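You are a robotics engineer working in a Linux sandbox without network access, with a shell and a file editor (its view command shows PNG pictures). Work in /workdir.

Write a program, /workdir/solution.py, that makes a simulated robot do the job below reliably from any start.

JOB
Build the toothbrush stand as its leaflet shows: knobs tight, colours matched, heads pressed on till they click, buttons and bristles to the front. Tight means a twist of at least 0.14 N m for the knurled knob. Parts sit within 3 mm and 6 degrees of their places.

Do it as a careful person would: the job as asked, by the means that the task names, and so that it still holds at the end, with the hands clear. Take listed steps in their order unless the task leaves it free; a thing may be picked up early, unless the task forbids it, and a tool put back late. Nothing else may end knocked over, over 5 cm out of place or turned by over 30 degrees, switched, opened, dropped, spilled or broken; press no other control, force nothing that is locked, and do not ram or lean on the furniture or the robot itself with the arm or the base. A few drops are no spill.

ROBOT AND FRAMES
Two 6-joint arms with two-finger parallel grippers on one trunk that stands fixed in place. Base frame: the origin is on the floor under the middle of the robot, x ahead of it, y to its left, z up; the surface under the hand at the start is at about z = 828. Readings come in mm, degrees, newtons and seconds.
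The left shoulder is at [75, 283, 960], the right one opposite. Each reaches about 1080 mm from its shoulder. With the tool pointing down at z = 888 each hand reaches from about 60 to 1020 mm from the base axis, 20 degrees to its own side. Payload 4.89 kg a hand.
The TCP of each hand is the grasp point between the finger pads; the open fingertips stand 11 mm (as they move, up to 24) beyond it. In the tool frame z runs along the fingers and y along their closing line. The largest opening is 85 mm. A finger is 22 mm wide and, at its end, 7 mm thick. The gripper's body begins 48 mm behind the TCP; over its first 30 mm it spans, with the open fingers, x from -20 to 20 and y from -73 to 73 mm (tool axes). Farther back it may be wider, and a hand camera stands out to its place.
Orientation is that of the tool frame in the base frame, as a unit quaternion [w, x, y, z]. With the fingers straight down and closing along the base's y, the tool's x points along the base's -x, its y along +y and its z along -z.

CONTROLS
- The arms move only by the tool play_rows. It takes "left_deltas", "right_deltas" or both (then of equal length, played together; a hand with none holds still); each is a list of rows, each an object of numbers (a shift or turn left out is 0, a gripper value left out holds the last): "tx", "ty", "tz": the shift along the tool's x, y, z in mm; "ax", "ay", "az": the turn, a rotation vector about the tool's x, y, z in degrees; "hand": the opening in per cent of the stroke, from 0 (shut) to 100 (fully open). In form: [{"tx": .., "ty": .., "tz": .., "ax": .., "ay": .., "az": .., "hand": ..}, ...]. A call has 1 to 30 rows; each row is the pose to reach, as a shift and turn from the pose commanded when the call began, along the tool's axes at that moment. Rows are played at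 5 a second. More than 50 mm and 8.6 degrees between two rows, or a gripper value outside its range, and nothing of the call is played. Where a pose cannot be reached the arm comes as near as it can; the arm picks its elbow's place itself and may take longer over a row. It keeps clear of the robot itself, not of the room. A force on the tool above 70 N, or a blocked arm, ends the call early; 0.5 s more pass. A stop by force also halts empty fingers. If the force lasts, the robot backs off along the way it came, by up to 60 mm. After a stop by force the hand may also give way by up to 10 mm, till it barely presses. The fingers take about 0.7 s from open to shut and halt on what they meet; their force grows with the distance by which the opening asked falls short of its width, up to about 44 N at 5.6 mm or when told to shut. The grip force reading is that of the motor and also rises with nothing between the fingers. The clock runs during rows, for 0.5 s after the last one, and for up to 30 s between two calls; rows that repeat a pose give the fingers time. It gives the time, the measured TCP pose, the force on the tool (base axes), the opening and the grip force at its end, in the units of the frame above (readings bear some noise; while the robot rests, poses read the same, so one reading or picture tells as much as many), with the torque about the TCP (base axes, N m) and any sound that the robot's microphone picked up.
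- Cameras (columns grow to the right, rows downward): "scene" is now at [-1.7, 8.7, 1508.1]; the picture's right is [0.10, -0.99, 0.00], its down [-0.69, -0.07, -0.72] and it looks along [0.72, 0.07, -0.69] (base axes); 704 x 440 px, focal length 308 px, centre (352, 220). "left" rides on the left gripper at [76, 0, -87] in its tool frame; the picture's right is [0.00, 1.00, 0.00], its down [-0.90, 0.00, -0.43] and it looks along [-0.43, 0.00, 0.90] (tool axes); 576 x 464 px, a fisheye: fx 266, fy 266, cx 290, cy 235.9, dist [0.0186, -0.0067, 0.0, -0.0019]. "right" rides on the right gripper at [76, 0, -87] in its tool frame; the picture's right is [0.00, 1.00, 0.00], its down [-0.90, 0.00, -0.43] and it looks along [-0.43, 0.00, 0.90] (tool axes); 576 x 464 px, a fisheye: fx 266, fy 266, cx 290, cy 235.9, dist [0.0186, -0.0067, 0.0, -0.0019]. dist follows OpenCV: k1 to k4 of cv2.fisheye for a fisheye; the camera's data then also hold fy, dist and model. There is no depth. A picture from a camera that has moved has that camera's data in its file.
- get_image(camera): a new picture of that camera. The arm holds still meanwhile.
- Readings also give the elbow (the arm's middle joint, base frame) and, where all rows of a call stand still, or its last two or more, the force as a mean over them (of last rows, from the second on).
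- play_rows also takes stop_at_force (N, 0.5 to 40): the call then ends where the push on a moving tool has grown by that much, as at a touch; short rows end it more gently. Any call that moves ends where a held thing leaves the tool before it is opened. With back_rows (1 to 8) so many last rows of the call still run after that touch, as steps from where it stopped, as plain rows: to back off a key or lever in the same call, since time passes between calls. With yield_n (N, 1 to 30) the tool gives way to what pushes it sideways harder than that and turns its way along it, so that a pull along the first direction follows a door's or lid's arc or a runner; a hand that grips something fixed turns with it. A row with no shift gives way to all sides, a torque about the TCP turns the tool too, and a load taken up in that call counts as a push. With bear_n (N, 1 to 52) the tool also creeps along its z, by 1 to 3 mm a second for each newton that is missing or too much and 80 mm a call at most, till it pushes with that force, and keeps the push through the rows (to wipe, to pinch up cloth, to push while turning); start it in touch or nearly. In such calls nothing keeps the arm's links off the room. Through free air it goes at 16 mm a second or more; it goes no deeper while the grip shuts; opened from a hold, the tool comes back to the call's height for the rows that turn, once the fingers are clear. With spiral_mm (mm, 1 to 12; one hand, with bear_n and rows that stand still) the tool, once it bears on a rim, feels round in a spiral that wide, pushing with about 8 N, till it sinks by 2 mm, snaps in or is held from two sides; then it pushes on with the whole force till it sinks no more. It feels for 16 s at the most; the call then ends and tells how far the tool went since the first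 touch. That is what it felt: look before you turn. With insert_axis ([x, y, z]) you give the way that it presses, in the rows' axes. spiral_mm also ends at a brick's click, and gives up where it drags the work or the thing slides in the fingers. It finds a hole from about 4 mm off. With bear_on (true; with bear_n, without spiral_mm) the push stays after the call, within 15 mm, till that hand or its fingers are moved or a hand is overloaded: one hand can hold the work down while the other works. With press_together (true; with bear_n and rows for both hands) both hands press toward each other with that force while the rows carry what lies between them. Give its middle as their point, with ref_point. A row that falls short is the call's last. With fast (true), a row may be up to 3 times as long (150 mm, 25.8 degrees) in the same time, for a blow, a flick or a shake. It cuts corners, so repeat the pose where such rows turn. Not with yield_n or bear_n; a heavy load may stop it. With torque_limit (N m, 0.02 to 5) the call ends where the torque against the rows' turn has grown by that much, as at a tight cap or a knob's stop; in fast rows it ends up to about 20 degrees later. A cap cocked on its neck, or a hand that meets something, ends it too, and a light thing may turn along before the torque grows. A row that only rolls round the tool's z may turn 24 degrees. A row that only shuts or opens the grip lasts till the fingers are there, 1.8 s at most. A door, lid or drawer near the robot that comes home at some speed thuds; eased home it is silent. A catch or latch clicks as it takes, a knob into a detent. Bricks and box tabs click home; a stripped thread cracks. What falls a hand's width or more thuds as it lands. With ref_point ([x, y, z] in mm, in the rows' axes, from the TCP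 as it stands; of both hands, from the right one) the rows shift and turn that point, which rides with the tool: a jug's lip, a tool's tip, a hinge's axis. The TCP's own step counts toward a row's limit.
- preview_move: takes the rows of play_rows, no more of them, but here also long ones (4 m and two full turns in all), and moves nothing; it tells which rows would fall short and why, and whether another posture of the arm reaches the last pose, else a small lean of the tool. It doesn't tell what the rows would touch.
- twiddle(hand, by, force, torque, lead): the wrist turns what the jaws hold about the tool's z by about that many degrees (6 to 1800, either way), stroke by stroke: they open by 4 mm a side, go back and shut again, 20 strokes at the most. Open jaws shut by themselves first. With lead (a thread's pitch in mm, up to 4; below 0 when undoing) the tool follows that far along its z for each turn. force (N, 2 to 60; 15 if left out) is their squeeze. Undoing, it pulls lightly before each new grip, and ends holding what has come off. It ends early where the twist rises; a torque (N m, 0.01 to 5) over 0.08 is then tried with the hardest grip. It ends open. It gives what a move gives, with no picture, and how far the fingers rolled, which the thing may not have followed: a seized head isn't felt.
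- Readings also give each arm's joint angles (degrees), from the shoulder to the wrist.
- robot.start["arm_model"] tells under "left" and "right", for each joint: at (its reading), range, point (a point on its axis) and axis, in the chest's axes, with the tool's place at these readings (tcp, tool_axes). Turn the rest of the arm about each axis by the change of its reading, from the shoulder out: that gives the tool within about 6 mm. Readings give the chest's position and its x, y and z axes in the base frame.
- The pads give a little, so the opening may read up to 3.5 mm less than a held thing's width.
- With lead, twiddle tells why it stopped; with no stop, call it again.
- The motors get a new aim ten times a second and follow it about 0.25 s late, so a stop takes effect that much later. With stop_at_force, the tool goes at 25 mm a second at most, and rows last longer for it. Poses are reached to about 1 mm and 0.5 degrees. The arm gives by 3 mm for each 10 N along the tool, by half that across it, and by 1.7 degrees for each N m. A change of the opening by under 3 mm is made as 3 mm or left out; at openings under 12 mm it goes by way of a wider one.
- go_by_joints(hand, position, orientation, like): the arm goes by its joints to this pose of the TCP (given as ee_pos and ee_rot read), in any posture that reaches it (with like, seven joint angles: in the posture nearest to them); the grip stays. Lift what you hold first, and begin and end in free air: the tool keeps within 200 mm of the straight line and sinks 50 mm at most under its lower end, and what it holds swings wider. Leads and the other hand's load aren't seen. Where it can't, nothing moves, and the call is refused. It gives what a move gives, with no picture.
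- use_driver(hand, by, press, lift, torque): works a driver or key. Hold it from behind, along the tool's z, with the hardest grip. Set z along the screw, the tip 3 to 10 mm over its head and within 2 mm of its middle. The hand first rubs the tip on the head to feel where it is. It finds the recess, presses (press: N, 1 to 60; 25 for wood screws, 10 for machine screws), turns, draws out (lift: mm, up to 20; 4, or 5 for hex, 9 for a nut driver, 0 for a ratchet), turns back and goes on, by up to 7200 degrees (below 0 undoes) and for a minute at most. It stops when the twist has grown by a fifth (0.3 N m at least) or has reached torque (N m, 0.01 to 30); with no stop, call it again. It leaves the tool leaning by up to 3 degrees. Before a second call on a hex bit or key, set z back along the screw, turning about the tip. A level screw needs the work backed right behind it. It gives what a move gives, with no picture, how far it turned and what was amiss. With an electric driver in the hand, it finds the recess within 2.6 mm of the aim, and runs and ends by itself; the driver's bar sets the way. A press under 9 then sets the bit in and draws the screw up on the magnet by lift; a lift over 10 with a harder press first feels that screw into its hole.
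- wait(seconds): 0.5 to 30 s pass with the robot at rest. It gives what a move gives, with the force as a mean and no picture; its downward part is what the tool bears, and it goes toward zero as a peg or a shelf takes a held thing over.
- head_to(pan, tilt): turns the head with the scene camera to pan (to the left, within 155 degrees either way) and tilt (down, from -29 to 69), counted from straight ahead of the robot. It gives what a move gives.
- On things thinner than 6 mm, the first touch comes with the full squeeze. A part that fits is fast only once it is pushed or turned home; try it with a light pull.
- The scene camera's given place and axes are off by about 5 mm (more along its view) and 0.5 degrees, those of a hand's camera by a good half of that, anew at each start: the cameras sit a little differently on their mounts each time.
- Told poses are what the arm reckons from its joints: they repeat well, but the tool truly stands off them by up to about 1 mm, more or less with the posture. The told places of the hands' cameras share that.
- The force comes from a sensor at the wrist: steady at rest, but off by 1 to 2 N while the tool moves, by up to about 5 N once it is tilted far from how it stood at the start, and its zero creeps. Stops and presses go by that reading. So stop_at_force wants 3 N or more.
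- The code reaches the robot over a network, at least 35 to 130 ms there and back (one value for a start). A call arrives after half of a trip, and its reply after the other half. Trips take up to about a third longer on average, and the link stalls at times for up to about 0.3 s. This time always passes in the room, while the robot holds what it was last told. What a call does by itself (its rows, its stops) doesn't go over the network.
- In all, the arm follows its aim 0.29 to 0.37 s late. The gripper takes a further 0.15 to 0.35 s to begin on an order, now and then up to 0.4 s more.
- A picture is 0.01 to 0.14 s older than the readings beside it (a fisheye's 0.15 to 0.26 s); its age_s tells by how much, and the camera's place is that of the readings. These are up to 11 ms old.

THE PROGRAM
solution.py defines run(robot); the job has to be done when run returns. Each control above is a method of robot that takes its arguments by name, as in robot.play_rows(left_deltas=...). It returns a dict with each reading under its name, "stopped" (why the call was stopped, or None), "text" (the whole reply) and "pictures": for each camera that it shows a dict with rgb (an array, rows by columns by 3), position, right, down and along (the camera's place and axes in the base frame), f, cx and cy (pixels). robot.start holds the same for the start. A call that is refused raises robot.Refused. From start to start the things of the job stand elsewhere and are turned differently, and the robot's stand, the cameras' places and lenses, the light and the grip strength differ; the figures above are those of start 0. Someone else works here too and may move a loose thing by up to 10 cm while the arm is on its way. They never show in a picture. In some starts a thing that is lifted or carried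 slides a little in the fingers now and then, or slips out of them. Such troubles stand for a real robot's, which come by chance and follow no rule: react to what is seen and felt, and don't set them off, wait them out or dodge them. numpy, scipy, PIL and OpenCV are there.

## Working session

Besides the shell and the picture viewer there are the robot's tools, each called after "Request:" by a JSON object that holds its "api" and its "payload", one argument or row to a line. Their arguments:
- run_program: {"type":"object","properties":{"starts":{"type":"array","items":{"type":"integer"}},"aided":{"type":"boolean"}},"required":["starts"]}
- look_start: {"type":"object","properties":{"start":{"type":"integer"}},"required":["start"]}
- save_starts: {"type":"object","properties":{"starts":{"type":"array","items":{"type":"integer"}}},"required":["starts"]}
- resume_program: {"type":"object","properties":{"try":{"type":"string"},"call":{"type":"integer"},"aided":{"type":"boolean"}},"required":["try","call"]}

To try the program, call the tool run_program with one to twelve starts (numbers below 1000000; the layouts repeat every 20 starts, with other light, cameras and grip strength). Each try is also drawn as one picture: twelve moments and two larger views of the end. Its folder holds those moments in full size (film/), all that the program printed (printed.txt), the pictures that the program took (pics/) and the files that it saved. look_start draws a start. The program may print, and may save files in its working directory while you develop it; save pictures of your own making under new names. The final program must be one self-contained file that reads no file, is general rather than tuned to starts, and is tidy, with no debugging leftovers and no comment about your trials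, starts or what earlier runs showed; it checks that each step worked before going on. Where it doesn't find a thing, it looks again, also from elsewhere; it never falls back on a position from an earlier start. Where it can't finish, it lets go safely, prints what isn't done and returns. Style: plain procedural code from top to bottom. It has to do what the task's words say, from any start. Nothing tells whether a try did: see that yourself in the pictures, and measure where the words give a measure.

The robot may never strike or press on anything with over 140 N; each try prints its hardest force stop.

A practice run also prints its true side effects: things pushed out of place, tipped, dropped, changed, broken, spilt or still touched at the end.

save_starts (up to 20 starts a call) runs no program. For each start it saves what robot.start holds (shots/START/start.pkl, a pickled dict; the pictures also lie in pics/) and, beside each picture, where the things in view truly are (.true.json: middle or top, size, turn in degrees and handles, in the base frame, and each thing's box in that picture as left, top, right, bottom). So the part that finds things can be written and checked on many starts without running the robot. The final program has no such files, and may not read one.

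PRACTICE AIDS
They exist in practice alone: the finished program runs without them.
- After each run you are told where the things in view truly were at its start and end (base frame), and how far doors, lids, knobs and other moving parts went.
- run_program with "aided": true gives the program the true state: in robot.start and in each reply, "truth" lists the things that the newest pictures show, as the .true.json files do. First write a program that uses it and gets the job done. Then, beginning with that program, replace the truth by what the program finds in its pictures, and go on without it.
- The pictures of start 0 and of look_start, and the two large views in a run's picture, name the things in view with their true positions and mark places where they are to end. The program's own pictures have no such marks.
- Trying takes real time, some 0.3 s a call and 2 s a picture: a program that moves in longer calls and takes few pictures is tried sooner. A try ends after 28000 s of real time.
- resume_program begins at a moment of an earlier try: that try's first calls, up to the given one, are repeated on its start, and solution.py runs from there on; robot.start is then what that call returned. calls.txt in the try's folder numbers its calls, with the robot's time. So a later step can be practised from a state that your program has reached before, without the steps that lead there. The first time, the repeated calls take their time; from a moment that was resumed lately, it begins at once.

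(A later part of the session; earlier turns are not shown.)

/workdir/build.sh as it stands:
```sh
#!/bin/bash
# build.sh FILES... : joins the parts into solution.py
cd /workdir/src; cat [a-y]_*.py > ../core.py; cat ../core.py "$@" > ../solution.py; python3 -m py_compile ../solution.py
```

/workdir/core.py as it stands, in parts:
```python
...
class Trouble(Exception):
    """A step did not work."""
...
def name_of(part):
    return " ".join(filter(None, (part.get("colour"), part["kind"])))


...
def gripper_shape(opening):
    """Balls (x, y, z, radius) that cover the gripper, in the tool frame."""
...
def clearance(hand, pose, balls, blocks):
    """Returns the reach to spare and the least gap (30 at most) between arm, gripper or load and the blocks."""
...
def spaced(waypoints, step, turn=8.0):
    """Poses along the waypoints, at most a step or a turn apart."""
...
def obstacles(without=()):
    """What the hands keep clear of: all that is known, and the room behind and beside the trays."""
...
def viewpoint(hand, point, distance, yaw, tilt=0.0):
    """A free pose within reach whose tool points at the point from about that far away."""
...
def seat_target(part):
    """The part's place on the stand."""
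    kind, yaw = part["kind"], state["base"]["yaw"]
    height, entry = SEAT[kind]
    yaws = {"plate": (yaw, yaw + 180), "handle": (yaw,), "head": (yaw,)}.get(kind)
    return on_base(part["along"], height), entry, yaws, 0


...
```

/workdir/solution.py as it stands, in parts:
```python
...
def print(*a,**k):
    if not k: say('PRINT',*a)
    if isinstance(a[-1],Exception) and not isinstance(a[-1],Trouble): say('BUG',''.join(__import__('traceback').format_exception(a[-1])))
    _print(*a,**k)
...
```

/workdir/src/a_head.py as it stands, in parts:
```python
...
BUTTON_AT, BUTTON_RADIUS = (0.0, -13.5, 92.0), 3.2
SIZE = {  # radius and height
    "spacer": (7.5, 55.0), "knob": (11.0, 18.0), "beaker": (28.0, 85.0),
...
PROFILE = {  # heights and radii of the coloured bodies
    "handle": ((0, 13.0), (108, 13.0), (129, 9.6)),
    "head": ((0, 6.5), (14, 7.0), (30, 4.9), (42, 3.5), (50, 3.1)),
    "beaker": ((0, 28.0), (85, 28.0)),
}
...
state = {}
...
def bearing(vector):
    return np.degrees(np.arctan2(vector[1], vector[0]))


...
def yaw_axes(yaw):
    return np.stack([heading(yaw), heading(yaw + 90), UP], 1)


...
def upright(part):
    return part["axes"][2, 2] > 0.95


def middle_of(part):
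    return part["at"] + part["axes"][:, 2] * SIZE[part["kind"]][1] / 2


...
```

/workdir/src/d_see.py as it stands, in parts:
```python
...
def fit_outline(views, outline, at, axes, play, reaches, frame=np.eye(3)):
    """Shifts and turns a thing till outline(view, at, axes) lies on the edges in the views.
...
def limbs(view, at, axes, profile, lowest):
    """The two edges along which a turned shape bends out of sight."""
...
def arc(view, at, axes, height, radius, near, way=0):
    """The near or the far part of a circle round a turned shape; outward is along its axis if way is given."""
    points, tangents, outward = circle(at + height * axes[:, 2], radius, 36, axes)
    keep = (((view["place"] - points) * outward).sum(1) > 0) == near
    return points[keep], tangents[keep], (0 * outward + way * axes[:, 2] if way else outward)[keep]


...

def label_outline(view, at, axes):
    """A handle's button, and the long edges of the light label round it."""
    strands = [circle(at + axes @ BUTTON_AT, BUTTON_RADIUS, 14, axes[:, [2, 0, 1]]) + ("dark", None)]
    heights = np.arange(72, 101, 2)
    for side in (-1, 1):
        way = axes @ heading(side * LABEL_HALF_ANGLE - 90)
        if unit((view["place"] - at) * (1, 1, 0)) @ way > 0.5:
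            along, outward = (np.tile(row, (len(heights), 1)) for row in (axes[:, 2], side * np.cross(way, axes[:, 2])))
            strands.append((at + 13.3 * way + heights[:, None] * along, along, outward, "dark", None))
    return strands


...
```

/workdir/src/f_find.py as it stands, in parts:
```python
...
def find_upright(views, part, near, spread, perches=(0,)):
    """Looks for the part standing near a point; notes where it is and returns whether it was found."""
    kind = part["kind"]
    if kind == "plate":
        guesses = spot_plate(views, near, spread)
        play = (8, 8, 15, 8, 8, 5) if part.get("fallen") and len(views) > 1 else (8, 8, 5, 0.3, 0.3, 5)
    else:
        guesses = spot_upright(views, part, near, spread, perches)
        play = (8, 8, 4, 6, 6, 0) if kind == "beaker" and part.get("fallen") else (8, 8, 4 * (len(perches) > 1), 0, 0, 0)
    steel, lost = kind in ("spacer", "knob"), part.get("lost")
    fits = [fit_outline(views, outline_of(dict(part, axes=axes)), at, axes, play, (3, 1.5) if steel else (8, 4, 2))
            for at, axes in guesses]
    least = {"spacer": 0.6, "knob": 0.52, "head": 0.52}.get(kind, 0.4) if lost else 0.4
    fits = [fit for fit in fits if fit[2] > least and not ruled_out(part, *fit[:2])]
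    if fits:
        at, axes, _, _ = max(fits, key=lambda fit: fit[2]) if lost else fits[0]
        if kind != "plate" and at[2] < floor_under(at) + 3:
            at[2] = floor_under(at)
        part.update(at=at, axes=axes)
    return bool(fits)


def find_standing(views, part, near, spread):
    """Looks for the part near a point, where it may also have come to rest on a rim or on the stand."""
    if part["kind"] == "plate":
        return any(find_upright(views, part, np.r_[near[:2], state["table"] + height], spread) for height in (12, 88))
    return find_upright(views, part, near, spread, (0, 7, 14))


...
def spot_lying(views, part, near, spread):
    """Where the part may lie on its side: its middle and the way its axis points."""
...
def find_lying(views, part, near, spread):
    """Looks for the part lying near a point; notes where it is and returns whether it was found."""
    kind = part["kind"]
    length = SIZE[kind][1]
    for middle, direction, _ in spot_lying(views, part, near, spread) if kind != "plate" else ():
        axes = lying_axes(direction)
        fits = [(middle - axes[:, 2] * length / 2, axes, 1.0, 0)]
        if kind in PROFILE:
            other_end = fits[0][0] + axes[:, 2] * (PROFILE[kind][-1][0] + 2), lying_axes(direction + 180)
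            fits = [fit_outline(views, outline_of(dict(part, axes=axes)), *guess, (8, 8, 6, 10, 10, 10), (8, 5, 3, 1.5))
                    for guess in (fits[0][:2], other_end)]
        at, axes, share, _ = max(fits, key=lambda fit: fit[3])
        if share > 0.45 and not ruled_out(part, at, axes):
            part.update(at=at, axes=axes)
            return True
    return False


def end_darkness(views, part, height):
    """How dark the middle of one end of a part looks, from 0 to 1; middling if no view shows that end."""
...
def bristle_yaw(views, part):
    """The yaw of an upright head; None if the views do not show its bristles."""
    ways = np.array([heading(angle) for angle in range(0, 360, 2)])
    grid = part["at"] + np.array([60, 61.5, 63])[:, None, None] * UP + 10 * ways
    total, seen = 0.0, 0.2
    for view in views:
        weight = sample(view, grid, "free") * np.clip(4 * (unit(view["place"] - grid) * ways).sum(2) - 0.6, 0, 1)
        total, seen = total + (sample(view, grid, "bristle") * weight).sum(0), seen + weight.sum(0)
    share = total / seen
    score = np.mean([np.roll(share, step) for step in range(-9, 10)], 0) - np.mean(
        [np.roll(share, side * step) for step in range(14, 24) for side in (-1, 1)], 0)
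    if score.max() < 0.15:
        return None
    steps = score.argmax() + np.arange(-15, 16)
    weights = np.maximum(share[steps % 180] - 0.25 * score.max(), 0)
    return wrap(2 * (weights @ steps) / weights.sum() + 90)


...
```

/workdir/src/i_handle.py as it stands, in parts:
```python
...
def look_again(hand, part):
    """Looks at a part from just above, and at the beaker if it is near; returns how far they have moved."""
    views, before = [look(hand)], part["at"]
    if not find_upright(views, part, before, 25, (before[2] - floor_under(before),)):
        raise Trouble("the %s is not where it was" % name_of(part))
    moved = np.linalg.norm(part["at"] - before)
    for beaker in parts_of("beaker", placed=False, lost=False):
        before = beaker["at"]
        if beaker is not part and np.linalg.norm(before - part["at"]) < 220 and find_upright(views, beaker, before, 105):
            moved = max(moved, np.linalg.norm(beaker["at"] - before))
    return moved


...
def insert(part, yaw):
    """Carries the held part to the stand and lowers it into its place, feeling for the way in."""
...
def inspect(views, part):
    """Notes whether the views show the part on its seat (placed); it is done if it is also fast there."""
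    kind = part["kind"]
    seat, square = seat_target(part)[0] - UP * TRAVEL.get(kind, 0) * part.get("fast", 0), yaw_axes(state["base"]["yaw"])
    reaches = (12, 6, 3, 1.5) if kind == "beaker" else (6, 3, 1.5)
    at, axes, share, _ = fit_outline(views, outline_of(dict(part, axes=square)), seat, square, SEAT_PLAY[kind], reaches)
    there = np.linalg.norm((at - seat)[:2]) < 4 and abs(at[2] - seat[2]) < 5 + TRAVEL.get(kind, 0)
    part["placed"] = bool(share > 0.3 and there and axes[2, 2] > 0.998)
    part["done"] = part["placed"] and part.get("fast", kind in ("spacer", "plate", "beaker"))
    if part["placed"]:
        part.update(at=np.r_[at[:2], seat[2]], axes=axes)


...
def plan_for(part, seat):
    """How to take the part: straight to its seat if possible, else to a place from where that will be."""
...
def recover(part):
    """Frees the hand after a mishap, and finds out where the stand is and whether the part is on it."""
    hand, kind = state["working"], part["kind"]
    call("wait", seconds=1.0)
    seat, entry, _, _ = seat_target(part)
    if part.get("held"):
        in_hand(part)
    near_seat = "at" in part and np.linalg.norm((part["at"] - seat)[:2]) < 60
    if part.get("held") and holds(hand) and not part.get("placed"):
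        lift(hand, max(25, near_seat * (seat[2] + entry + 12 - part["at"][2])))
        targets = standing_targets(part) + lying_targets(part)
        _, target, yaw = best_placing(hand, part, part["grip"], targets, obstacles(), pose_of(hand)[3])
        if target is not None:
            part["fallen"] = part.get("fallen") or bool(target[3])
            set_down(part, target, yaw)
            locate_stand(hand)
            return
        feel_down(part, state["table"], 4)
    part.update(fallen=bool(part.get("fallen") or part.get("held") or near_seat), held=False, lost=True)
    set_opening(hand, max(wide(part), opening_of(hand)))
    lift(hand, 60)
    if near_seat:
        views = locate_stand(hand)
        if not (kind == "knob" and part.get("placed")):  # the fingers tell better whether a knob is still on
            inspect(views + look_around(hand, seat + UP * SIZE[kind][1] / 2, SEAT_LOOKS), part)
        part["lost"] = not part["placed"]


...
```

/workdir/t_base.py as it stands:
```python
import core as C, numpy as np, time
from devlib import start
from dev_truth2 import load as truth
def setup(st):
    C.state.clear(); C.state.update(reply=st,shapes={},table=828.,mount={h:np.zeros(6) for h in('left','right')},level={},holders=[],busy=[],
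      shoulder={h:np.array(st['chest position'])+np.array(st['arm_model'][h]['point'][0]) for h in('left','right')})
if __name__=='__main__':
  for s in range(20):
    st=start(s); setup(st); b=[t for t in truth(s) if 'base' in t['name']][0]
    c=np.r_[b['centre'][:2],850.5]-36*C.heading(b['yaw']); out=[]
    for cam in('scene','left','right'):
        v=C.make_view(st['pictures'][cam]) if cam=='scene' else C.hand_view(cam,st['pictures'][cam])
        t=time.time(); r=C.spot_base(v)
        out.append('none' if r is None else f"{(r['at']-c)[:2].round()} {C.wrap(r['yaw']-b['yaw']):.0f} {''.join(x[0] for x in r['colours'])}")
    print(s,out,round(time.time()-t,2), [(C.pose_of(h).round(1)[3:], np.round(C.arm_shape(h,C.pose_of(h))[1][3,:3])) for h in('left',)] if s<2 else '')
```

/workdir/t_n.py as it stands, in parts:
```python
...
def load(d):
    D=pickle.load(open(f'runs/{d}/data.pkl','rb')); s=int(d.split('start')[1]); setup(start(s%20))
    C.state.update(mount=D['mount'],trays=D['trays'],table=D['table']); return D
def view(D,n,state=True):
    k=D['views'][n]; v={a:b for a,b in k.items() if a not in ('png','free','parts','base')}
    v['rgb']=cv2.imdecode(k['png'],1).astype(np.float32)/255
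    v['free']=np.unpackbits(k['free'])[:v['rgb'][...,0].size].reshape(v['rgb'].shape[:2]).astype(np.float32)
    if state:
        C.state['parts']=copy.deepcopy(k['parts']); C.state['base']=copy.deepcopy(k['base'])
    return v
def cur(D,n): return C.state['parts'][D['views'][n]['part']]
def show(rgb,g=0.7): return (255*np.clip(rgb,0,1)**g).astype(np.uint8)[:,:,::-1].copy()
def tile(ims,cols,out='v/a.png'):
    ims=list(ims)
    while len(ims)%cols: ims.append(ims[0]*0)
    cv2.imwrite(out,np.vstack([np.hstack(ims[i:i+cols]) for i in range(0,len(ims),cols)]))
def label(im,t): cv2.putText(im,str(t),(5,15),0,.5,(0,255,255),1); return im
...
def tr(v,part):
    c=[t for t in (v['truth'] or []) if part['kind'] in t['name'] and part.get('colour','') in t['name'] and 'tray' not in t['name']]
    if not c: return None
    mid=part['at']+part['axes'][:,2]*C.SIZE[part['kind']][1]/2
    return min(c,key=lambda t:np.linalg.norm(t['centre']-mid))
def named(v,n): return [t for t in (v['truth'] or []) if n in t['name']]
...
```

View /workdir/v/a.png

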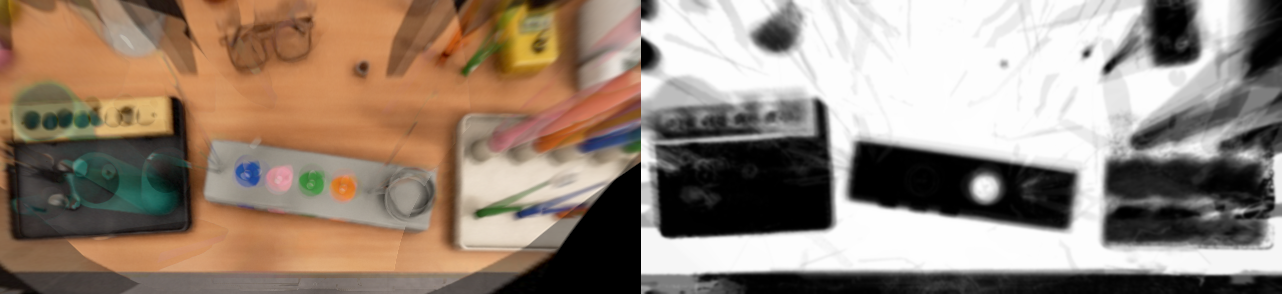

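```bash
cd /workdir && cat > ed.py <<'EOF'
def sub(f,a,b):
    f=f if '/' in f or not f[1]=='_' or f[0]=='t' else 'src/'+f
    s=open(f).read(); assert s.count(a)==1,(f,a,s.count(a)); open(f,'w').write(s.replace(a,b))
EOF
python3 - <<'EOF'
from ed import sub
sub('f_find.py','''        at, axes, _, _ = max(fits, key=lambda fit: fit[2]) if lost else fits[0]
''','''        if lost or "at" in part:
            fits.sort(key=lambda fit: 0.01 * np.linalg.norm(fit[0] - part.get("at", fit[0])) - fit[2])
        at, axes, _, _ = fits[0]
''')
sub('f_find.py','''    for middle, direction, _ in spot_lying(views, part, near, spread) if kind != "plate" else ():
''','''    guesses = spot_lying(views, part, near, spread) if kind != "plate" else []
    if kind in PROFILE and "at" in part and not upright(part):
        guesses.insert(0, (middle_of(part), bearing(part["axes"][:, 2]), 1.0))
    for middle, direction, _ in guesses:
''')
sub('f_find.py','''    """The yaw of an upright head; None if the views do not show its bristles."""''','''    """The yaw of an upright head, from its blue bristles or, if glare bleaches them, from the shape of its brush."""''')
sub('f_find.py','''    if score.max() < 0.15:
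        return None
''','''    if score.max() < 0.15:
        fits = [fit_outline(views, brush_outline, part["at"], yaw_axes(yaw), (1, 1, 1, 0, 0, 12), (2, 1.2))
                for yaw in range(0, 360, 15)]
        return bearing(max(fits, key=lambda fit: fit[3])[1][:, 0])
''')
sub('d_see.py','''def label_outline(view, at, axes):''','''def brush_outline(view, at, axes):
    """The round brush at the top of a head, which points to the head's front."""
    seen = view, at + axes @ BRUSH_AT, axes[:, [0, 2, 1]] * (1, 1, -1)
    radius, length = BRUSH_SIZE
    return [limbs(*seen, ((0, radius), (length, radius)), 0) + (None, None),
            arc(*seen, length, radius, (view["place"] - at) @ axes[:, 1] > 0, 1) + (None, None)]


def label_outline(view, at, axes):''')
sub('a_head.py','''SIZE = {  # radius''','''BRUSH_AT, BRUSH_SIZE = (0.0, 1.5, 61.0), (6.3, 12.5)
SIZE = {  # radius''')
sub('i_handle.py','''    part["placed"] = bool(share > 0.3 and there''','''    least = 0.3 if part.get("placed") else 0.47  # more is asked if it was not felt to go in
    part["placed"] = bool(share > least and there''')
sub('i_handle.py','''    part.update(fallen=bool(part.get("fallen") or part.get("held") or near_seat), held=False, lost=True)
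''','''    if kind == "spacer" and near_seat and np.linalg.norm((part["at"] - seat)[:2]) < 4:
        part["placed"] = part.get("placed") or part["at"][2] < seat[2] + entry - 5
    part.update(fallen=bool(part.get("fallen") or part.get("held") or near_seat), held=False, lost=True)
''')
EOF
./build.sh z_none.py; cat > t_y.py <<'EOF'
from t_n import *
D=load('027_start118'); vs=[view(D,n) for n in range(135,140)]; p=cur(D,139); print(C.find_lying(vs,p,C.middle_of(p),25),p['at'],p['axes'][:,2],[C.end_darkness(vs,p,h) for h in (0,85)])
C.state['edge']=530; C.state['holders']=[]; p['along']=159; print(C.plan_for(p,C.seat_target(p)))
vs=[view(D,n) for n in range(110,115)]; p=cur(D,114); C.find_standing(vs,p,C.middle_of(p),25); print(C.bristle_yaw(vs,p),tr(vs[-1],p)['yaw'])
D=load('027_start121'); C.state['edge']=572; v=view(D,27); p=cur(D,27); print(C.find_upright([v],p,p['at'],25),p['at'])
EOF
python3 t_y.py; grep -h " find spacer True" runs/0{1[6-9],2[0-7]}*/out.txt | grep "0.42" | cut -c1-170 | head -3;  grep -H "inspect spacer \(False\|True\)" runs/0{19,2[0-6]}*/out.txt | grep "False False\|0.73" | cut -c1-190
```

```text
True [663.21955454 281.79292608 859.82454635] [-0.00778217 -0.9998879   0.01279182] [np.float32(0.6827154), np.float32(0.5212865)]
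 313.6  find spacer True [844.3, -261.4, 828.1] err [217.3, -657.4, -3.4] yaw 92.4 lean 0.0/0 0.42(60) v72
 112.9  find spacer True [716.6, 521.2, 831.2] err [0.6, 1.2, -0.3] yaw -176.0 lean 0.0/0 0.79(38) 0.42(20) 0.21(10) v27
 809.2  find spacer True [612.7, 460.0, 832.8] err [0.7, 1.0, 1.3] yaw 151.0 lean 0.0/0 0.42(20) v165
runs/021_start63/out.txt: 132.8  inspect spacer True True [-0.3, 0.3, 0.0] err [0.3, -0.6, 0.8] yaw 99.0 lean 0.0/0 z -1.2 0.73(35) v29
runs/021_start68/out.txt: 109.8  inspect spacer False False [-0.2, 0.3, 0.7] err [-0.1, 1.6, 1.9] yaw -103.8 lean 0.4/0 z -5.1 0.42(20) v26
runs/023_start98/out.txt: 108.8  inspect spacer True True [-0.4, -0.2, 0.0] err [0.0, -0.1, 0.7] yaw 56.6 lean 0.0/0 z -0.3 0.73(35) v26
runs/026_start107/out.txt: 113.0  inspect spacer False False [0.3, 0.3, 86.3] err [1.2, -26.4, 111.1] yaw 131.2 lean 0.0/40 z -1.1 0.24(34) v27
runs/026_start109/out.txt: 997.5  inspect spacer True True [-0.3, 0.1, 0.0] err [1.0, 0.6, 1.8] yaw 31.0 lean 0.0/0 z -0.2 0.73(35) v196
runs/026_start110/out.txt: 277.1  inspect spacer True True [-0.3, 0.1, 0.0]  z 0.1 0.73(35) v50Traceback (most recent call last):
  File "/workdir/t_y.py", line 3, in <module>
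    C.state['edge']=530; C.state['holders']=[]; p['along']=159; print(C.plan_for(p,C.seat_target(p)))
                                                                      ~~~~~~~~~~^^^^^^^^^^^^^^^^^^^^
  File "/workdir/core.py", line 1900, in plan_for
    plan = choose_grip(part, targets)
  File "/workdir/core.py", line 1419, in choose_grip
    options = [(cost + 0.8 * (hand != state["working"]) + 3 * times_tried(part, pose), hand, pose)
                                      ~~~~~^^^^^^^^^^^
KeyError: 'working'
```

```bash
cd /workdir && python3 - <<'EOF'
from ed import sub
sub('i_handle.py','''    least = 0.3 if part.get("placed") else 0.47  # more is asked if it was not felt to go in
''','''    least = 0.47 if kind == "spacer" and not part.get("placed") else 0.3  # a bare rod looks somewhat like a spacer
''')
EOF
./build.sh z_none.py; sed -i "s/C.state\['edge'\]=530;/C.state['working']='left'; C.turn_over(p); C.state['edge']=530;/" t_y.py; python3 t_y.py
```

```text
True [663.21955454 281.79292608 859.82454635] [-0.00778217 -0.9998879   0.01279182] [np.float32(0.6827154), np.float32(0.5212865)]
('left', array([663.16712614, 275.05669075, 867.04554938,  89.55407354,
        35.        ]), (array([ 6.01273852e+02, -7.86898405e-01,  8.27710973e+02]), 15.0, None, 0), np.float64(30.0))
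108.60790680017311 111.0
True [699.15001575 336.3862245  832.32106623]
```

```bash
cd /workdir && python3 - <<'EOF'
from ed import sub
sub('i_handle.py','''    moved = np.linalg.norm(part["at"] - before)
    for beaker''','''    moved = np.linalg.norm(part["at"] - before)
    if moved > 6 and part["kind"] == "head":
        part["fallen"] = True
        raise Trouble("the %s has been moved, and may have been turned" % name_of(part))
    for beaker''')
EOF
./build.sh z_none.py; cp -r src old/src11; python3 mkdrop2.py '122:spacer2@0.6,knob1@0.6,handle1@0.6,handle2@0.2,head1@0.25,head2@0.55,beaker1@0.3' '123:spacer1@0.35,plate1@0.6,knob1@0.4,handle1@0.45,handle2@0.7,head1@0.4,head2@0.15,beaker1@0.15' '124:spacer1@0.65,knob1@0.15,handle1@0.15,handle2@0.5,head1@0.6,head2@0.3,beaker1@0.45' '125:spacer2@0.4,plate1@0.25,knob1@0.8,handle1@0.35,handle2@0.3,head1@0.75,head2@0.2,beaker1@0.6' 2>/dev/null
```

```text
(no output)
```

Request:
{"api": "run_program", "payload": {
  "starts": [122,123,124,125],
  "aided": true
}}

```text
start 122: the program ran to its end; ended at 1140 s after 581 calls; force stops 0; side effects: tb blue on the floor; picture: runs/028_start122/film.png
truly, at the start (base frame, mm): toothbrush stand base middle [778.0, 24.0, 876.0], turned -88.0 degrees; spacer tube middle [696.0, 456.0, 859.0], turned -92.0 degrees; spacer tube middle [777.0, 463.0, 859.0], turned -164.0 degrees; bamboo rack plate middle [835.0, 358.0, 850.0], turned -88.0 degrees; rinsing beaker middle [713.0, 313.0, 874.0], turned -47.0 degrees; blue brush handle middle [810.0, -336.0, 907.0], turned -92.0 degrees; pink brush handle middle [813.0, -212.0, 907.0], turned -92.0 degrees; green brush handle middle [808.0, -398.0, 907.0], turned -92.0 degrees; orange brush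 handle middle [812.0, -274.0, 907.0], turned -92.0 degrees; knurled knob middle [714.0, 383.0, 841.0], turned -88.0 degrees; knurled knob middle [769.0, 385.0, 841.0], turned -88.0 degrees; blue brush head middle [715.0, -271.0, 866.0], turned -92.0 degrees; pink brush head middle [711.0, -395.0, 866.0], turned -92.0 degrees; green brush head middle [717.0, -209.0, 866.0], turned -92.0 degrees; orange brush head middle [713.0, -333.0, 866.0], turned -92.0 degrees; toothbrush tray middle [761.0, -304.0, 841.0], turned -92.0 degrees
truly, at the end (base frame, mm): toothbrush stand base middle [778.0, 24.0, 876.0], turned -88.0 degrees; spacer tube middle [774.0, 165.0, 877.0], turned -46.0 degrees; spacer tube middle [780.0, -45.0, 877.0], turned 170.0 degrees; bamboo rack plate middle [777.0, 61.0, 909.0], turned -88.0 degrees; rinsing beaker middle [782.0, -97.0, 892.0], turned -165.0 degrees; blue brush handle middle [281.0, -57.0, 13.0], turned -23.0 degrees; pink brush handle middle [654.0, -69.0, 841.0], turned 146.0 degrees; green brush handle middle [808.0, -399.0, 907.0], turned -92.0 degrees; orange brush handle middle [812.0, -275.0, 907.0], turned -91.0 degrees; knurled knob middle [714.0, 383.0, 841.0], turned -88.0 degrees; knurled knob middle [699.0, 208.0, 839.0], turned -94.0 degrees; blue brush head middle [715.0, -272.0, 866.0], turned -92.0 degrees; pink brush head middle [711.0, -396.0, 866.0], turned -92.0 degrees; green brush head middle [717.0, -210.0, 866.0], turned -92.0 degrees; orange brush head middle [713.0, -334.0, 866.0], turned -92.0 degrees
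truly, parts that move: ultraviolet box lid turns from 0 (shut) to 100 (open) degrees: -0 at the start, -0 to -0 on the way, -0 at the end; ultraviolet box start button slides from 0 (shut) to 3 (open) mm: -0 at the start, -0 to -0 on the way, -0 at the end
Mishap: dev drop
Mishap: dev drop
Mishap: the knob does not go into its place
Mishap: dev drop
Mishap: dev drop
Looking elsewhere: no clear way for the right hand
Looking elsewhere: no clear way for the right hand
Mishap: dev drop
Not done: knob, knob, blue handle, pink handle, green handle, orange handle, blue head, pink head, green head, orange head

start 123: the program ran to its end; ended at 392 s after 200 calls; force stops 0; side effects: none; picture: runs/028_start123/film.png
truly, at the start (base frame, mm): toothbrush stand base middle [663.0, 84.0, 876.0], turned -100.0 degrees; spacer tube middle [581.0, 507.0, 859.0], turned -170.0 degrees; spacer tube middle [527.0, 470.0, 859.0], turned 162.0 degrees; bamboo rack plate middle [682.0, 411.0, 850.0], turned -86.0 degrees; rinsing beaker middle [610.0, 336.0, 874.0], turned 62.0 degrees; blue brush handle middle [668.0, -275.0, 907.0], turned -94.0 degrees; pink brush handle middle [677.0, -152.0, 907.0], turned -94.0 degrees; green brush handle middle [664.0, -337.0, 907.0], turned -94.0 degrees; orange brush handle middle [672.0, -213.0, 907.0], turned -94.0 degrees; knurled knob middle [560.0, 432.0, 841.0], turned -86.0 degrees; knurled knob middle [615.0, 436.0, 841.0], turned -86.0 degrees; blue brush head middle [576.0, -207.0, 866.0], turned -94.0 degrees; pink brush head middle [567.0, -330.0, 866.0], turned -94.0 degrees; green brush head middle [580.0, -145.0, 866.0], turned -94.0 degrees; orange brush head middle [571.0, -268.0, 866.0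], turned -94.0 degrees; toothbrush tray middle [620.0, -241.0, 841.0], turned -94.0 degrees
truly, at the end (base frame, mm): toothbrush stand base middle [663.0, 84.0, 876.0], turned -100.0 degrees; spacer tube middle [687.0, 428.0, 861.0], turned -180.0 degrees; spacer tube middle [652.0, 15.0, 877.0], turned 163.0 degrees; bamboo rack plate middle [682.0, 411.0, 850.0], turned -86.0 degrees; rinsing beaker middle [644.0, -37.0, 892.0], turned 81.0 degrees; blue brush handle middle [668.0, -275.0, 907.0], turned -94.0 degrees; pink brush handle middle [677.0, -152.0, 907.0], turned -94.0 degrees; green brush handle middle [664.0, -337.0, 907.0], turned -94.0 degrees; orange brush handle middle [672.0, -213.0, 907.0], turned -94.0 degrees; knurled knob middle [560.0, 432.0, 841.0], turned -86.0 degrees; knurled knob middle [615.0, 436.0, 841.0], turned -86.0 degrees; blue brush head middle [576.0, -207.0, 866.0], turned -94.0 degrees; pink brush head middle [567.0, -330.0, 866.0], turned -94.0 degrees; green brush head middle [580.0, -145.0, 866.0], turned -94.0 degrees; orange brush head middle [571.0, -268.0, 866.0], turned -94.0 degrees; stand parts tray middle [617.0, 406.0, 837.0], turned -86.0 degrees
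truly, parts that move: ultraviolet box lid turns from 0 (shut) to 100 (open) degrees: -0 at the start, -0 to -0 on the way, -0 at the end
Mishap: dev drop
Mishap: dev drop
Not done: spacer, plate, knob, knob, blue handle, pink handle, green handle, orange handle, blue head, pink head, green head, orange head

start 124: the program ran to its end; ended at 604 s after 282 calls; force stops 0; side effects: none; picture: runs/028_start124/film.png
truly, at the start (base frame, mm): toothbrush stand base middle [840.0, -65.0, 876.0], turned -97.0 degrees; spacer tube middle [723.0, 373.0, 859.0], turned 148.0 degrees; spacer tube middle [784.0, 355.0, 859.0], turned -117.0 degrees; bamboo rack plate middle [873.0, 252.0, 850.0], turned -92.0 degrees; rinsing beaker middle [781.0, 157.0, 874.0], turned -8.0 degrees; blue brush handle middle [871.0, -433.0, 907.0], turned -88.0 degrees; pink brush handle middle [868.0, -309.0, 907.0], turned -88.0 degrees; green brush handle middle [873.0, -495.0, 907.0], turned -88.0 degrees; orange brush handle middle [869.0, -371.0, 907.0], turned -88.0 degrees; knurled knob middle [760.0, 266.0, 841.0], turned -27.0 degrees; knurled knob middle [806.0, 270.0, 841.0], turned 80.0 degrees; blue brush head middle [773.0, -374.0, 866.0], turned -88.0 degrees; pink brush head middle [776.0, -498.0, 866.0], turned -88.0 degrees; green brush head middle [771.0, -312.0, 866.0], turned -88.0 degrees; orange brush head middle [774.0, -436.0, 866.0], turned -88.0 degrees; toothbrush tray middle [820.0, -403.0, 841.0], turned -88.0 degrees
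truly, at the end (base frame, mm): toothbrush stand base middle [840.0, -65.0, 876.0], turned -97.0 degrees; spacer tube middle [831.0, -135.0, 877.0], turned 148.0 degrees; spacer tube middle [817.0, 109.0, 835.0], turned 94.0 degrees; bamboo rack plate middle [873.0, 252.0, 850.0], turned -91.0 degrees; rinsing beaker middle [825.0, -187.0, 892.0], turned -4.0 degrees; blue brush handle middle [871.0, -433.0, 907.0], turned -88.0 degrees; pink brush handle middle [868.0, -309.0, 907.0], turned -88.0 degrees; green brush handle middle [873.0, -495.0, 907.0], turned -88.0 degrees; orange brush handle middle [869.0, -371.0, 907.0], turned -88.0 degrees; knurled knob middle [760.0, 266.0, 841.0], turned -27.0 degrees; knurled knob middle [806.0, 270.0, 841.0], turned 80.0 degrees; blue brush head middle [773.0, -374.0, 866.0], turned -88.0 degrees; pink brush head middle [776.0, -498.0, 866.0], turned -88.0 degrees; green brush head middle [771.0, -312.0, 866.0], turned -88.0 degrees; orange brush head middle [774.0, -436.0, 866.0], turned -88.0 degrees
Mishap: dev drop
Mishap: there is no way to take the spacer
Mishap: there is no way to take the spacer
Mishap: the fingers missed the spacer
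Mishap: dev drop
Not done: spacer, plate, knob, knob, blue handle, pink handle, green handle, orange handle, blue head, pink head, green head, orange head

start 125: the program ran to its end; ended at 1316 s after 637 calls; force stops 0; side effects: none; picture: runs/028_start125/film.png
truly, at the start (base frame, mm): toothbrush stand base middle [764.0, 82.0, 876.0], turned 80.0 degrees; spacer tube middle [689.0, 491.0, 859.0], turned -87.0 degrees; spacer tube middle [758.0, 470.0, 859.0], turned 120.0 degrees; bamboo rack plate middle [813.0, 407.0, 850.0], turned -87.0 degrees; rinsing beaker middle [695.0, 362.0, 874.0], turned 88.0 degrees; blue brush handle middle [814.0, -271.0, 907.0], turned -90.0 degrees; pink brush handle middle [814.0, -147.0, 907.0], turned -90.0 degrees; green brush handle middle [814.0, -333.0, 907.0], turned -90.0 degrees; orange brush handle middle [814.0, -209.0, 907.0], turned -90.0 degrees; knurled knob middle [692.0, 431.0, 841.0], turned -87.0 degrees; knurled knob middle [739.0, 429.0, 841.0], turned -105.0 degrees; blue brush head middle [717.0, -209.0, 866.0], turned -90.0 degrees; pink brush head middle [717.0, -333.0, 866.0], turned -90.0 degrees; green brush head middle [717.0, -147.0, 866.0], turned -90.0 degrees; orange brush head middle [717.0, -271.0, 866.0], turned -90.0 degrees; toothbrush tray middle [764.0, -240.0, 841.0], turned -90.0 degrees
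truly, at the end (base frame, mm): toothbrush stand base middle [764.0, 82.0, 876.0], turned 80.0 degrees; spacer tube middle [740.0, -58.0, 877.0], turned -43.0 degrees; spacer tube middle [775.0, 151.0, 877.0], turned 122.0 degrees; bamboo rack plate middle [759.0, 47.0, 909.0], turned -100.0 degrees; rinsing beaker middle [704.0, 394.0, 28.0], turned -168.0 degrees; blue brush handle middle [814.0, -271.0, 907.0], turned -90.0 degrees; pink brush handle middle [814.0, -147.0, 907.0], turned -90.0 degrees; green brush handle middle [763.0, 69.0, 925.0], turned 81.0 degrees; orange brush handle middle [770.0, 113.0, 925.0], turned 81.0 degrees; knurled knob middle [692.0, 431.0, 841.0], turned -87.0 degrees; knurled knob middle [777.0, 191.0, 859.0], turned -121.0 degrees; blue brush head middle [717.0, -209.0, 866.0], turned -90.0 degrees; pink brush head middle [717.0, -333.0, 866.0], turned -90.0 degrees; green brush head middle [765.0, 68.0, 1014.0], turned 81.0 degrees; orange brush head middle [692.0, 62.0, 835.0], turned 72.0 degrees
truly, parts that move: ultraviolet box lid turns from 0 (shut) to 100 (open) degrees: -0 at the start, -0 to -0 on the way, -0 at the end; ultraviolet box start button slides from 0 (shut) to 3 (open) mm: -0 at the start, -0 to -0 on the way, -0 at the end
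Mishap: dev drop
Mishap: dev drop
Mishap: dev drop
Mishap: the knob is not on its rod
Mishap: there is no way to take the knob
Mishap: there is no way to take the knob
Mishap: the knob is not on its rod
Mishap: the knob is not on its rod
Mishap: dev drop
Mishap: dev drop
Mishap: dev drop
Mishap: dev drop
Mishap: dev drop
Not done: knob, blue handle, pink handle, blue head, pink head, orange head, beaker
```

```bash
cd /workdir; cat > rec.sh <<'EOF'
#!/bin/bash
# rec.sh RUN PATTERN N : the recovery's lines after a drop
awk "/DROPPED $2/{f=1} f&&/INSTALL/{exit} f" runs/$1/out.txt | grep -v "^ *[0-9.]* *> \|poise\| stand \|False 0.0\|RECOVER\|dev drop\|plan None\|  ! \|  roll" | sed 's/F=\[[^]]*\] op=0.0//; s/\.[0-9]\([],]\)/\1/g' | cut -c1-150 | head -${3:-14}
EOF
chmod +x rec.sh; for a in "028_start122 knob 10" "028_start122 blue.handle 8" "028_start122 pink.handle 10" "028_start123 spacer 5" "028_start124 spacer 10"; do echo "== $a"; ./rec.sh $a; done
```

```text
== 028_start122 knob 10
 238.7 DROPPED knob [793, 210, 969, 0, -0]  [([714, 383, 841], -88, 0), ([763, 244, 843], 176, 86)]
 252.3  inspect knob False False [20, 44, 23] err [30, -33, 108] yaw 94.6 lean 0.3/86 z -1.5 0.25(27) v45
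 262.5  find knob True [762, 242, 832] err [-0, -1, -1] yaw 94.6 lean 0.0/86 0.66(71) 0.66(71) 0.49(53) 0.19(21) 0.24(26) 0.20(22) v48
 283.7  find knob True [764, 242, 832] err [1, -1, -1] yaw 94.6 lean 0.0/86 0.52(75) 0.47(67) v53
 283.7  examined True err [1, -1, -1] yaw 94.6 lean 0.0/86 [0, -0, 1]
 283.7  plan ('left', [764, 242, 859, -89, 0], -30, [774, 166, 919], 0)
 291.6  took True [764, 242, 859, -89, 0] F=[-0, 0, 1] op=21.6
 297.7  grip [-0, -0, 24] err [0, -0, 1] yaw 92.6 lean 0.2/87 0.53(10) v54
 300.0  down 4 N left 11.7 [775, 166, 952, -30, 0] F=[0, 0, 1] op=21.6
 301.1  grip [-0, 0, 23] err [0, -0, 2] yaw 93.5 lean 0.3/87 0.58(11) v55
== 028_start122 blue.handle 8
 629.0 DROPPED blue handle [751, -28, 1052, 45, -10]  [([442, -121, 17], -23, 92)]
== 028_start122 pink.handle 10
 793.5 DROPPED pink handle [800, -114, 1010, 45, -9]  [([828, -226, 867], 31, 90)]
 808.8  lying pink handle True [789, -162, 867] [0.51, -0.86, -0] err [-0, -0, 0] yaw -0.0 lean 90.0/90 0.58(162) 0.41(116) v154
 829.6  find pink handle False [789, -162, 867] err [-0, -0, 0] yaw -0.0 lean 90.0/90 0.07(25) 0.07(27) 0.03(13) 0.04(16) 0.04(17) 0.04(16) v159
 829.6  lying pink handle True [789, -162, 866] [0.52, -0.86, -0] err [-0, -0, -0] yaw 0.0 lean 90.1/90 0.63(294) 0.49(230) v159
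 829.6  examined True err [-0, -0, -0] yaw 0.0 lean 90.1/90 [0.52, -0.86, -0]
 829.6  plan ('right', [810, -196, 884, 121, -25], 105, [685, 5, 828], 0)
 842.3  took True [809, -196, 883, 121, -24] F=[1, 0, -0] op=25.5
 853.0  down 4 N left 16.5 [680, 21, 869, 105, 65] F=[-2, 1, 2] op=25.5
 857.4 PRINT Looking elsewhere: no clear way for the right hand
 857.4 PRINT Looking elsewhere: no clear way for the right hand
== 028_start123 spacer 5
  98.3 DROPPED spacer [685, 412, 933, 0, -0]  [([687, 428, 861], -180, 90), ([527, 470, 859], 162, 0)]
 139.5  lying spacer True [688, 416, 839] [0, 1, 0] err [1, 15, -21] yaw 0.0 lean 90.0/90  v33
 163.0  find spacer False [688, 416, 839] err [1, 15, -21] yaw 0.0 lean 90.0/90  v38
 163.0  lying spacer False [688, 416, 839]  err [1, 15, -21] yaw 0.0 lean 90.0/90  v38
 163.0  examined False err [1, 15, -21] yaw 0.0 lean 90.0/90 [0, 1, 0]
== 028_start124 spacer 10
 138.5 DROPPED spacer [844, 122, 973, 0, -10]  [([723, 373, 859], 148, 0), ([817, 109, 835], 94, 90)]
 153.5  inspect spacer False False [-12, 47, 76] err [28, 13, 119] yaw 176.6 lean 0.3/90 z 0.3 0.24(34) v35
 164.3  lying spacer True [793, 104, 835] [0.99, 0, 0] err [3, -1, 0] yaw 2.0 lean 90.0/90  v38
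 187.3  find spacer False [793, 104, 835] err [3, -1, 0] yaw 2.0 lean 90.0/90  v43
 187.3  lying spacer True [785, 104, 835] [0.99, 0, 0] err [-3, -1, 0] yaw 2.0 lean 90.0/90  v43
 187.3  examined True err [-3, -1, 0] yaw 2.0 lean 90.0/90 [0.99, 0, 0]
 187.3 PRINT Mishap: there is no way to take the spacer
 233.1  lying spacer True [798, 110, 835] [0.99, 0, 0] err [8, 4, 0] yaw 2.0 lean 90.0/90  v52
 255.9  find spacer False [798, 110, 835] err [8, 4, 0] yaw 2.0 lean 90.0/90 0.18(35) v57
 255.9  lying spacer True [788, 104, 835] [0.99, 0, 0] err [-1, -1, 0] yaw 2.0 lean 90.0/90  v57
```

```bash
cd /workdir && for a in "028_start125 knob 16" "028_start125 orange.head 6" "028_start125 beaker 2"; do echo "== $a"; ./rec.sh $a; done
```

```text
== 028_start125 knob 16
 296.4 DROPPED knob [777, 169, 976, 15, -0]  [([692, 431, 841], -87, 0), ([777, 191, 859], -121, 0)]
 310.6  inspect knob True False [-0, -0, 0] err [-0, -40, 68] yaw -158.7 lean 0.0/0 z -3.2 0.31(34) v53
 320.7 PRINT Mishap: the knob is not on its rod
 337.2  inspect knob False False [0, -0, 0] err [-0, -40, 68] yaw -158.7 lean 0.0/0 z -4.2 0.28(30) v57
 347.6  find knob True [776, 190, 849] err [-0, -0, -0] yaw -158.7 lean 0.0/0 0.74(80) 0.56(61) 0.51(37) 0.25(27) 0.39(42) 0.34(34) v60
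 368.4  find knob False [776, 190, 849] err [-0, -0, -0] yaw -158.7 lean 0.0/0 0.36(64) 0.46(83) v65
 368.4  lying knob True [758, 218, 860] [0.77, 0.64, 0] err [-11, 33, 1] yaw -109.0 lean 90.0/0  v65
 368.4  examined True err [-11, 33, 1] yaw -109.0 lean 90.0/0 [-0.77, -0.64, -0]
 368.4 PRINT Mishap: there is no way to take the knob
 386.9  lying knob True [749, 200, 860] [0.17, 0.98, 0] err [-26, 18, 1] yaw -69.0 lean 90.0/0  v68
 408.3  find knob True [776, 190, 849] err [-0, -0, -0] yaw -69.0 lean 0.0/0 0.76(136) 0.24(44) 0.33(59) v73
 408.3  examined True err [-0, -0, -0] yaw -69.0 lean 0.0/0 [-0, 0, 1]
 408.3 PRINT Mishap: there is no way to take the knob
 426.9  inspect knob True False [-0, 0, 0] err [-0, -40, 68] yaw -158.7 lean 0.0/0 z -4.1 0.31(34) v76
 436.9 PRINT Mishap: the knob is not on its rod
 452.9  inspect knob True False [-0, -0, 0] err [-1, -41, 68] yaw -158.6 lean 0.0/0 z -3.7 0.41(44) v80
== 028_start125 orange.head 6
 760.5 DROPPED orange head [710, 112, 1032, -9, 10]  [([692, 62, 835], 72, 90)]
 774.2  inspect orange head False False [-59, 0, -15] err [18, 50, 176] yaw 8.5 lean 0.2/90 z 1.1 0.05(9) v112
 795.9  lying orange head True [702, 38, 830] [-0.01, -1, -0.09] err [10, -56, -8] yaw -72.3 lean 95.2/90 0.53(92) 0.52(91) v118
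 817.5  find orange head False [702, 38, 830] err [10, -56, -8] yaw -72.3 lean 95.2/90 0.24(42) 0.17(29) 0.15(26) 0.15(26) 0.17(29) 0.17(29) v123
 817.5  lying orange head False [702, 38, 830]  err [10, -56, -8] yaw -72.3 lean 95.2/90 0.41(71) 0.26(44) 0.40(69) 0.31(54) v123
 817.5  examined False err [10, -56, -8] yaw -72.3 lean 95.2/90 [-0.01, -1, -0.09]
== 028_start125 beaker 2
1166.4 DROPPED beaker [775, 217, 963, 56, -0]  [([638, 373, 28], 17, 90)]
1182.3  inspect beaker False False [-9, 15, 40] err [71, -176, 904] yaw 104.3 lean 0.2/90 z 0.6 0.13(37) v188
```

```bash
cd /workdir && for f in $(grep -l "held thing left\|slipped out" runs/*/out.txt); do awk -v f=$f '/INSTALL/{p=$3" "$4} /PRINT.*(held thing left|slipped out)/{print f, p}' $f; done; awk '/DROPPED pink/{f=1} f&&/INSTALL/{exit} f' runs/028_start122/out.txt | sed -n '12,40p' | cut -c1-170 | grep -v "False 0.0" ; cat > t_y.py <<'EOF'
from t_n import *
D=load('028_start122'); ims=[]
for n in (160,161,162): ims.append(label(cv2.resize(show(view(D,n)['rgb']),(480,386)),f"{n} {D['views'][n]['time']:.0f} {[(t['centre'],t['tilt']) for t in named(D['views'][n],'pink brush handle')]}"))
tile(ims,3)
EOF
python3 t_y.py
```

```text
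runs/013_start13/out.txt spacer -106.0
runs/022_start88/out.txt plate 0.0
runs/022_start90/out.txt pink handle
runs/023_start95/out.txt blue handle
runs/025_start104/out.txt plate 0.0
runs/027_start118/out.txt plate 0.0
 853.0  down 4 N left 16.5 [680.4, 21.3, 869.9, 105.1, 65.3] F=[-2.2, 1.3, 2.0] op=25.5
 857.4   ! travel no clear way for the right hand 
 857.4 PRINT Looking elsewhere: no clear way for the right hand
 857.4   ! travel no clear way for the right hand 
 857.4 PRINT Looking elsewhere: no clear way for the right hand
```

View /workdir/v/a.png

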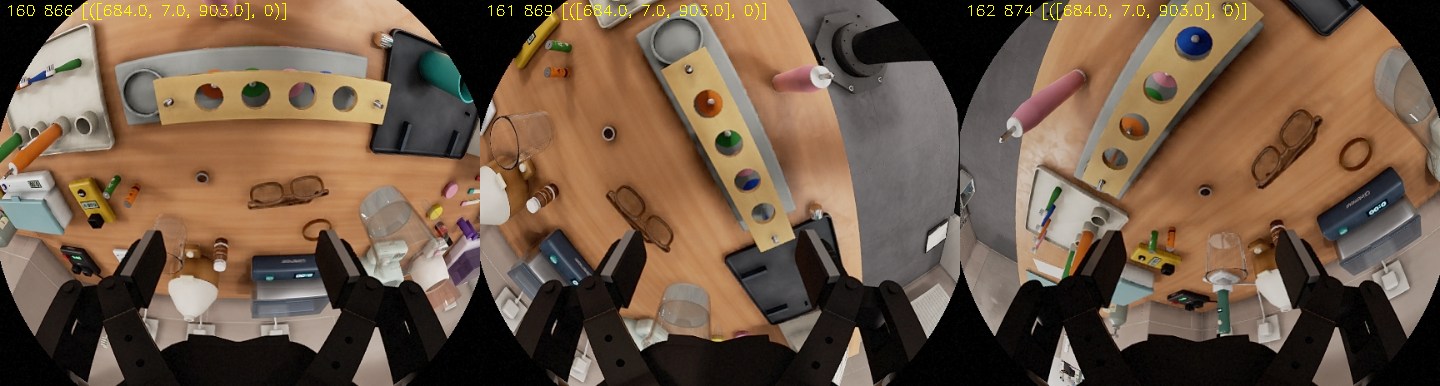

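```bash
cd /workdir && cat > t_y.py <<'EOF'
from t_n import *
D=load('028_start122'); view(D,160); C.state.update(working='right',edge=640,holders=[])
start=np.array([680.4,21.3,869.9+150,105.1,65.3]); B=C.obstacles(); balls=np.r_[C.gripper_shape(40),C.gripper_shape(85)]
for pt in ((685,5,868),(638,24,868),(868,24,868)):
    goal=C.viewpoint('right',np.array(pt,float),200,0,-15); print(goal.round(),[(round(a),round(b)) for a,b in (C.clearance('right',p,balls,B) for p in [start]+C.spaced([start,goal],40,16))])
EOF
python3 t_y.py
```

```text
[ 633.    5. 1061.    0.  -15.] [(-1, 30), (-25, 30), (-35, 30), (-30, 30), (-11, 30), (19, 30), (58, 30), (101, 30), (142, 30), (176, 30)]
[ 586.   24. 1061.    0.  -15.] [(-1, 30), (-23, 30), (-31, 30), (-23, 30), (-2, 30), (32, 30), (74, 30), (119, 30), (162, 30), (195, 30)]
[ 816.   24. 1061.    0.  -15.] [(-1, 30), (-39, 30), (-65, 30), (-77, 30), (-75, 30), (-62, 30), (-41, 30), (-14, 30), (12, 30), (31, 30)]
```

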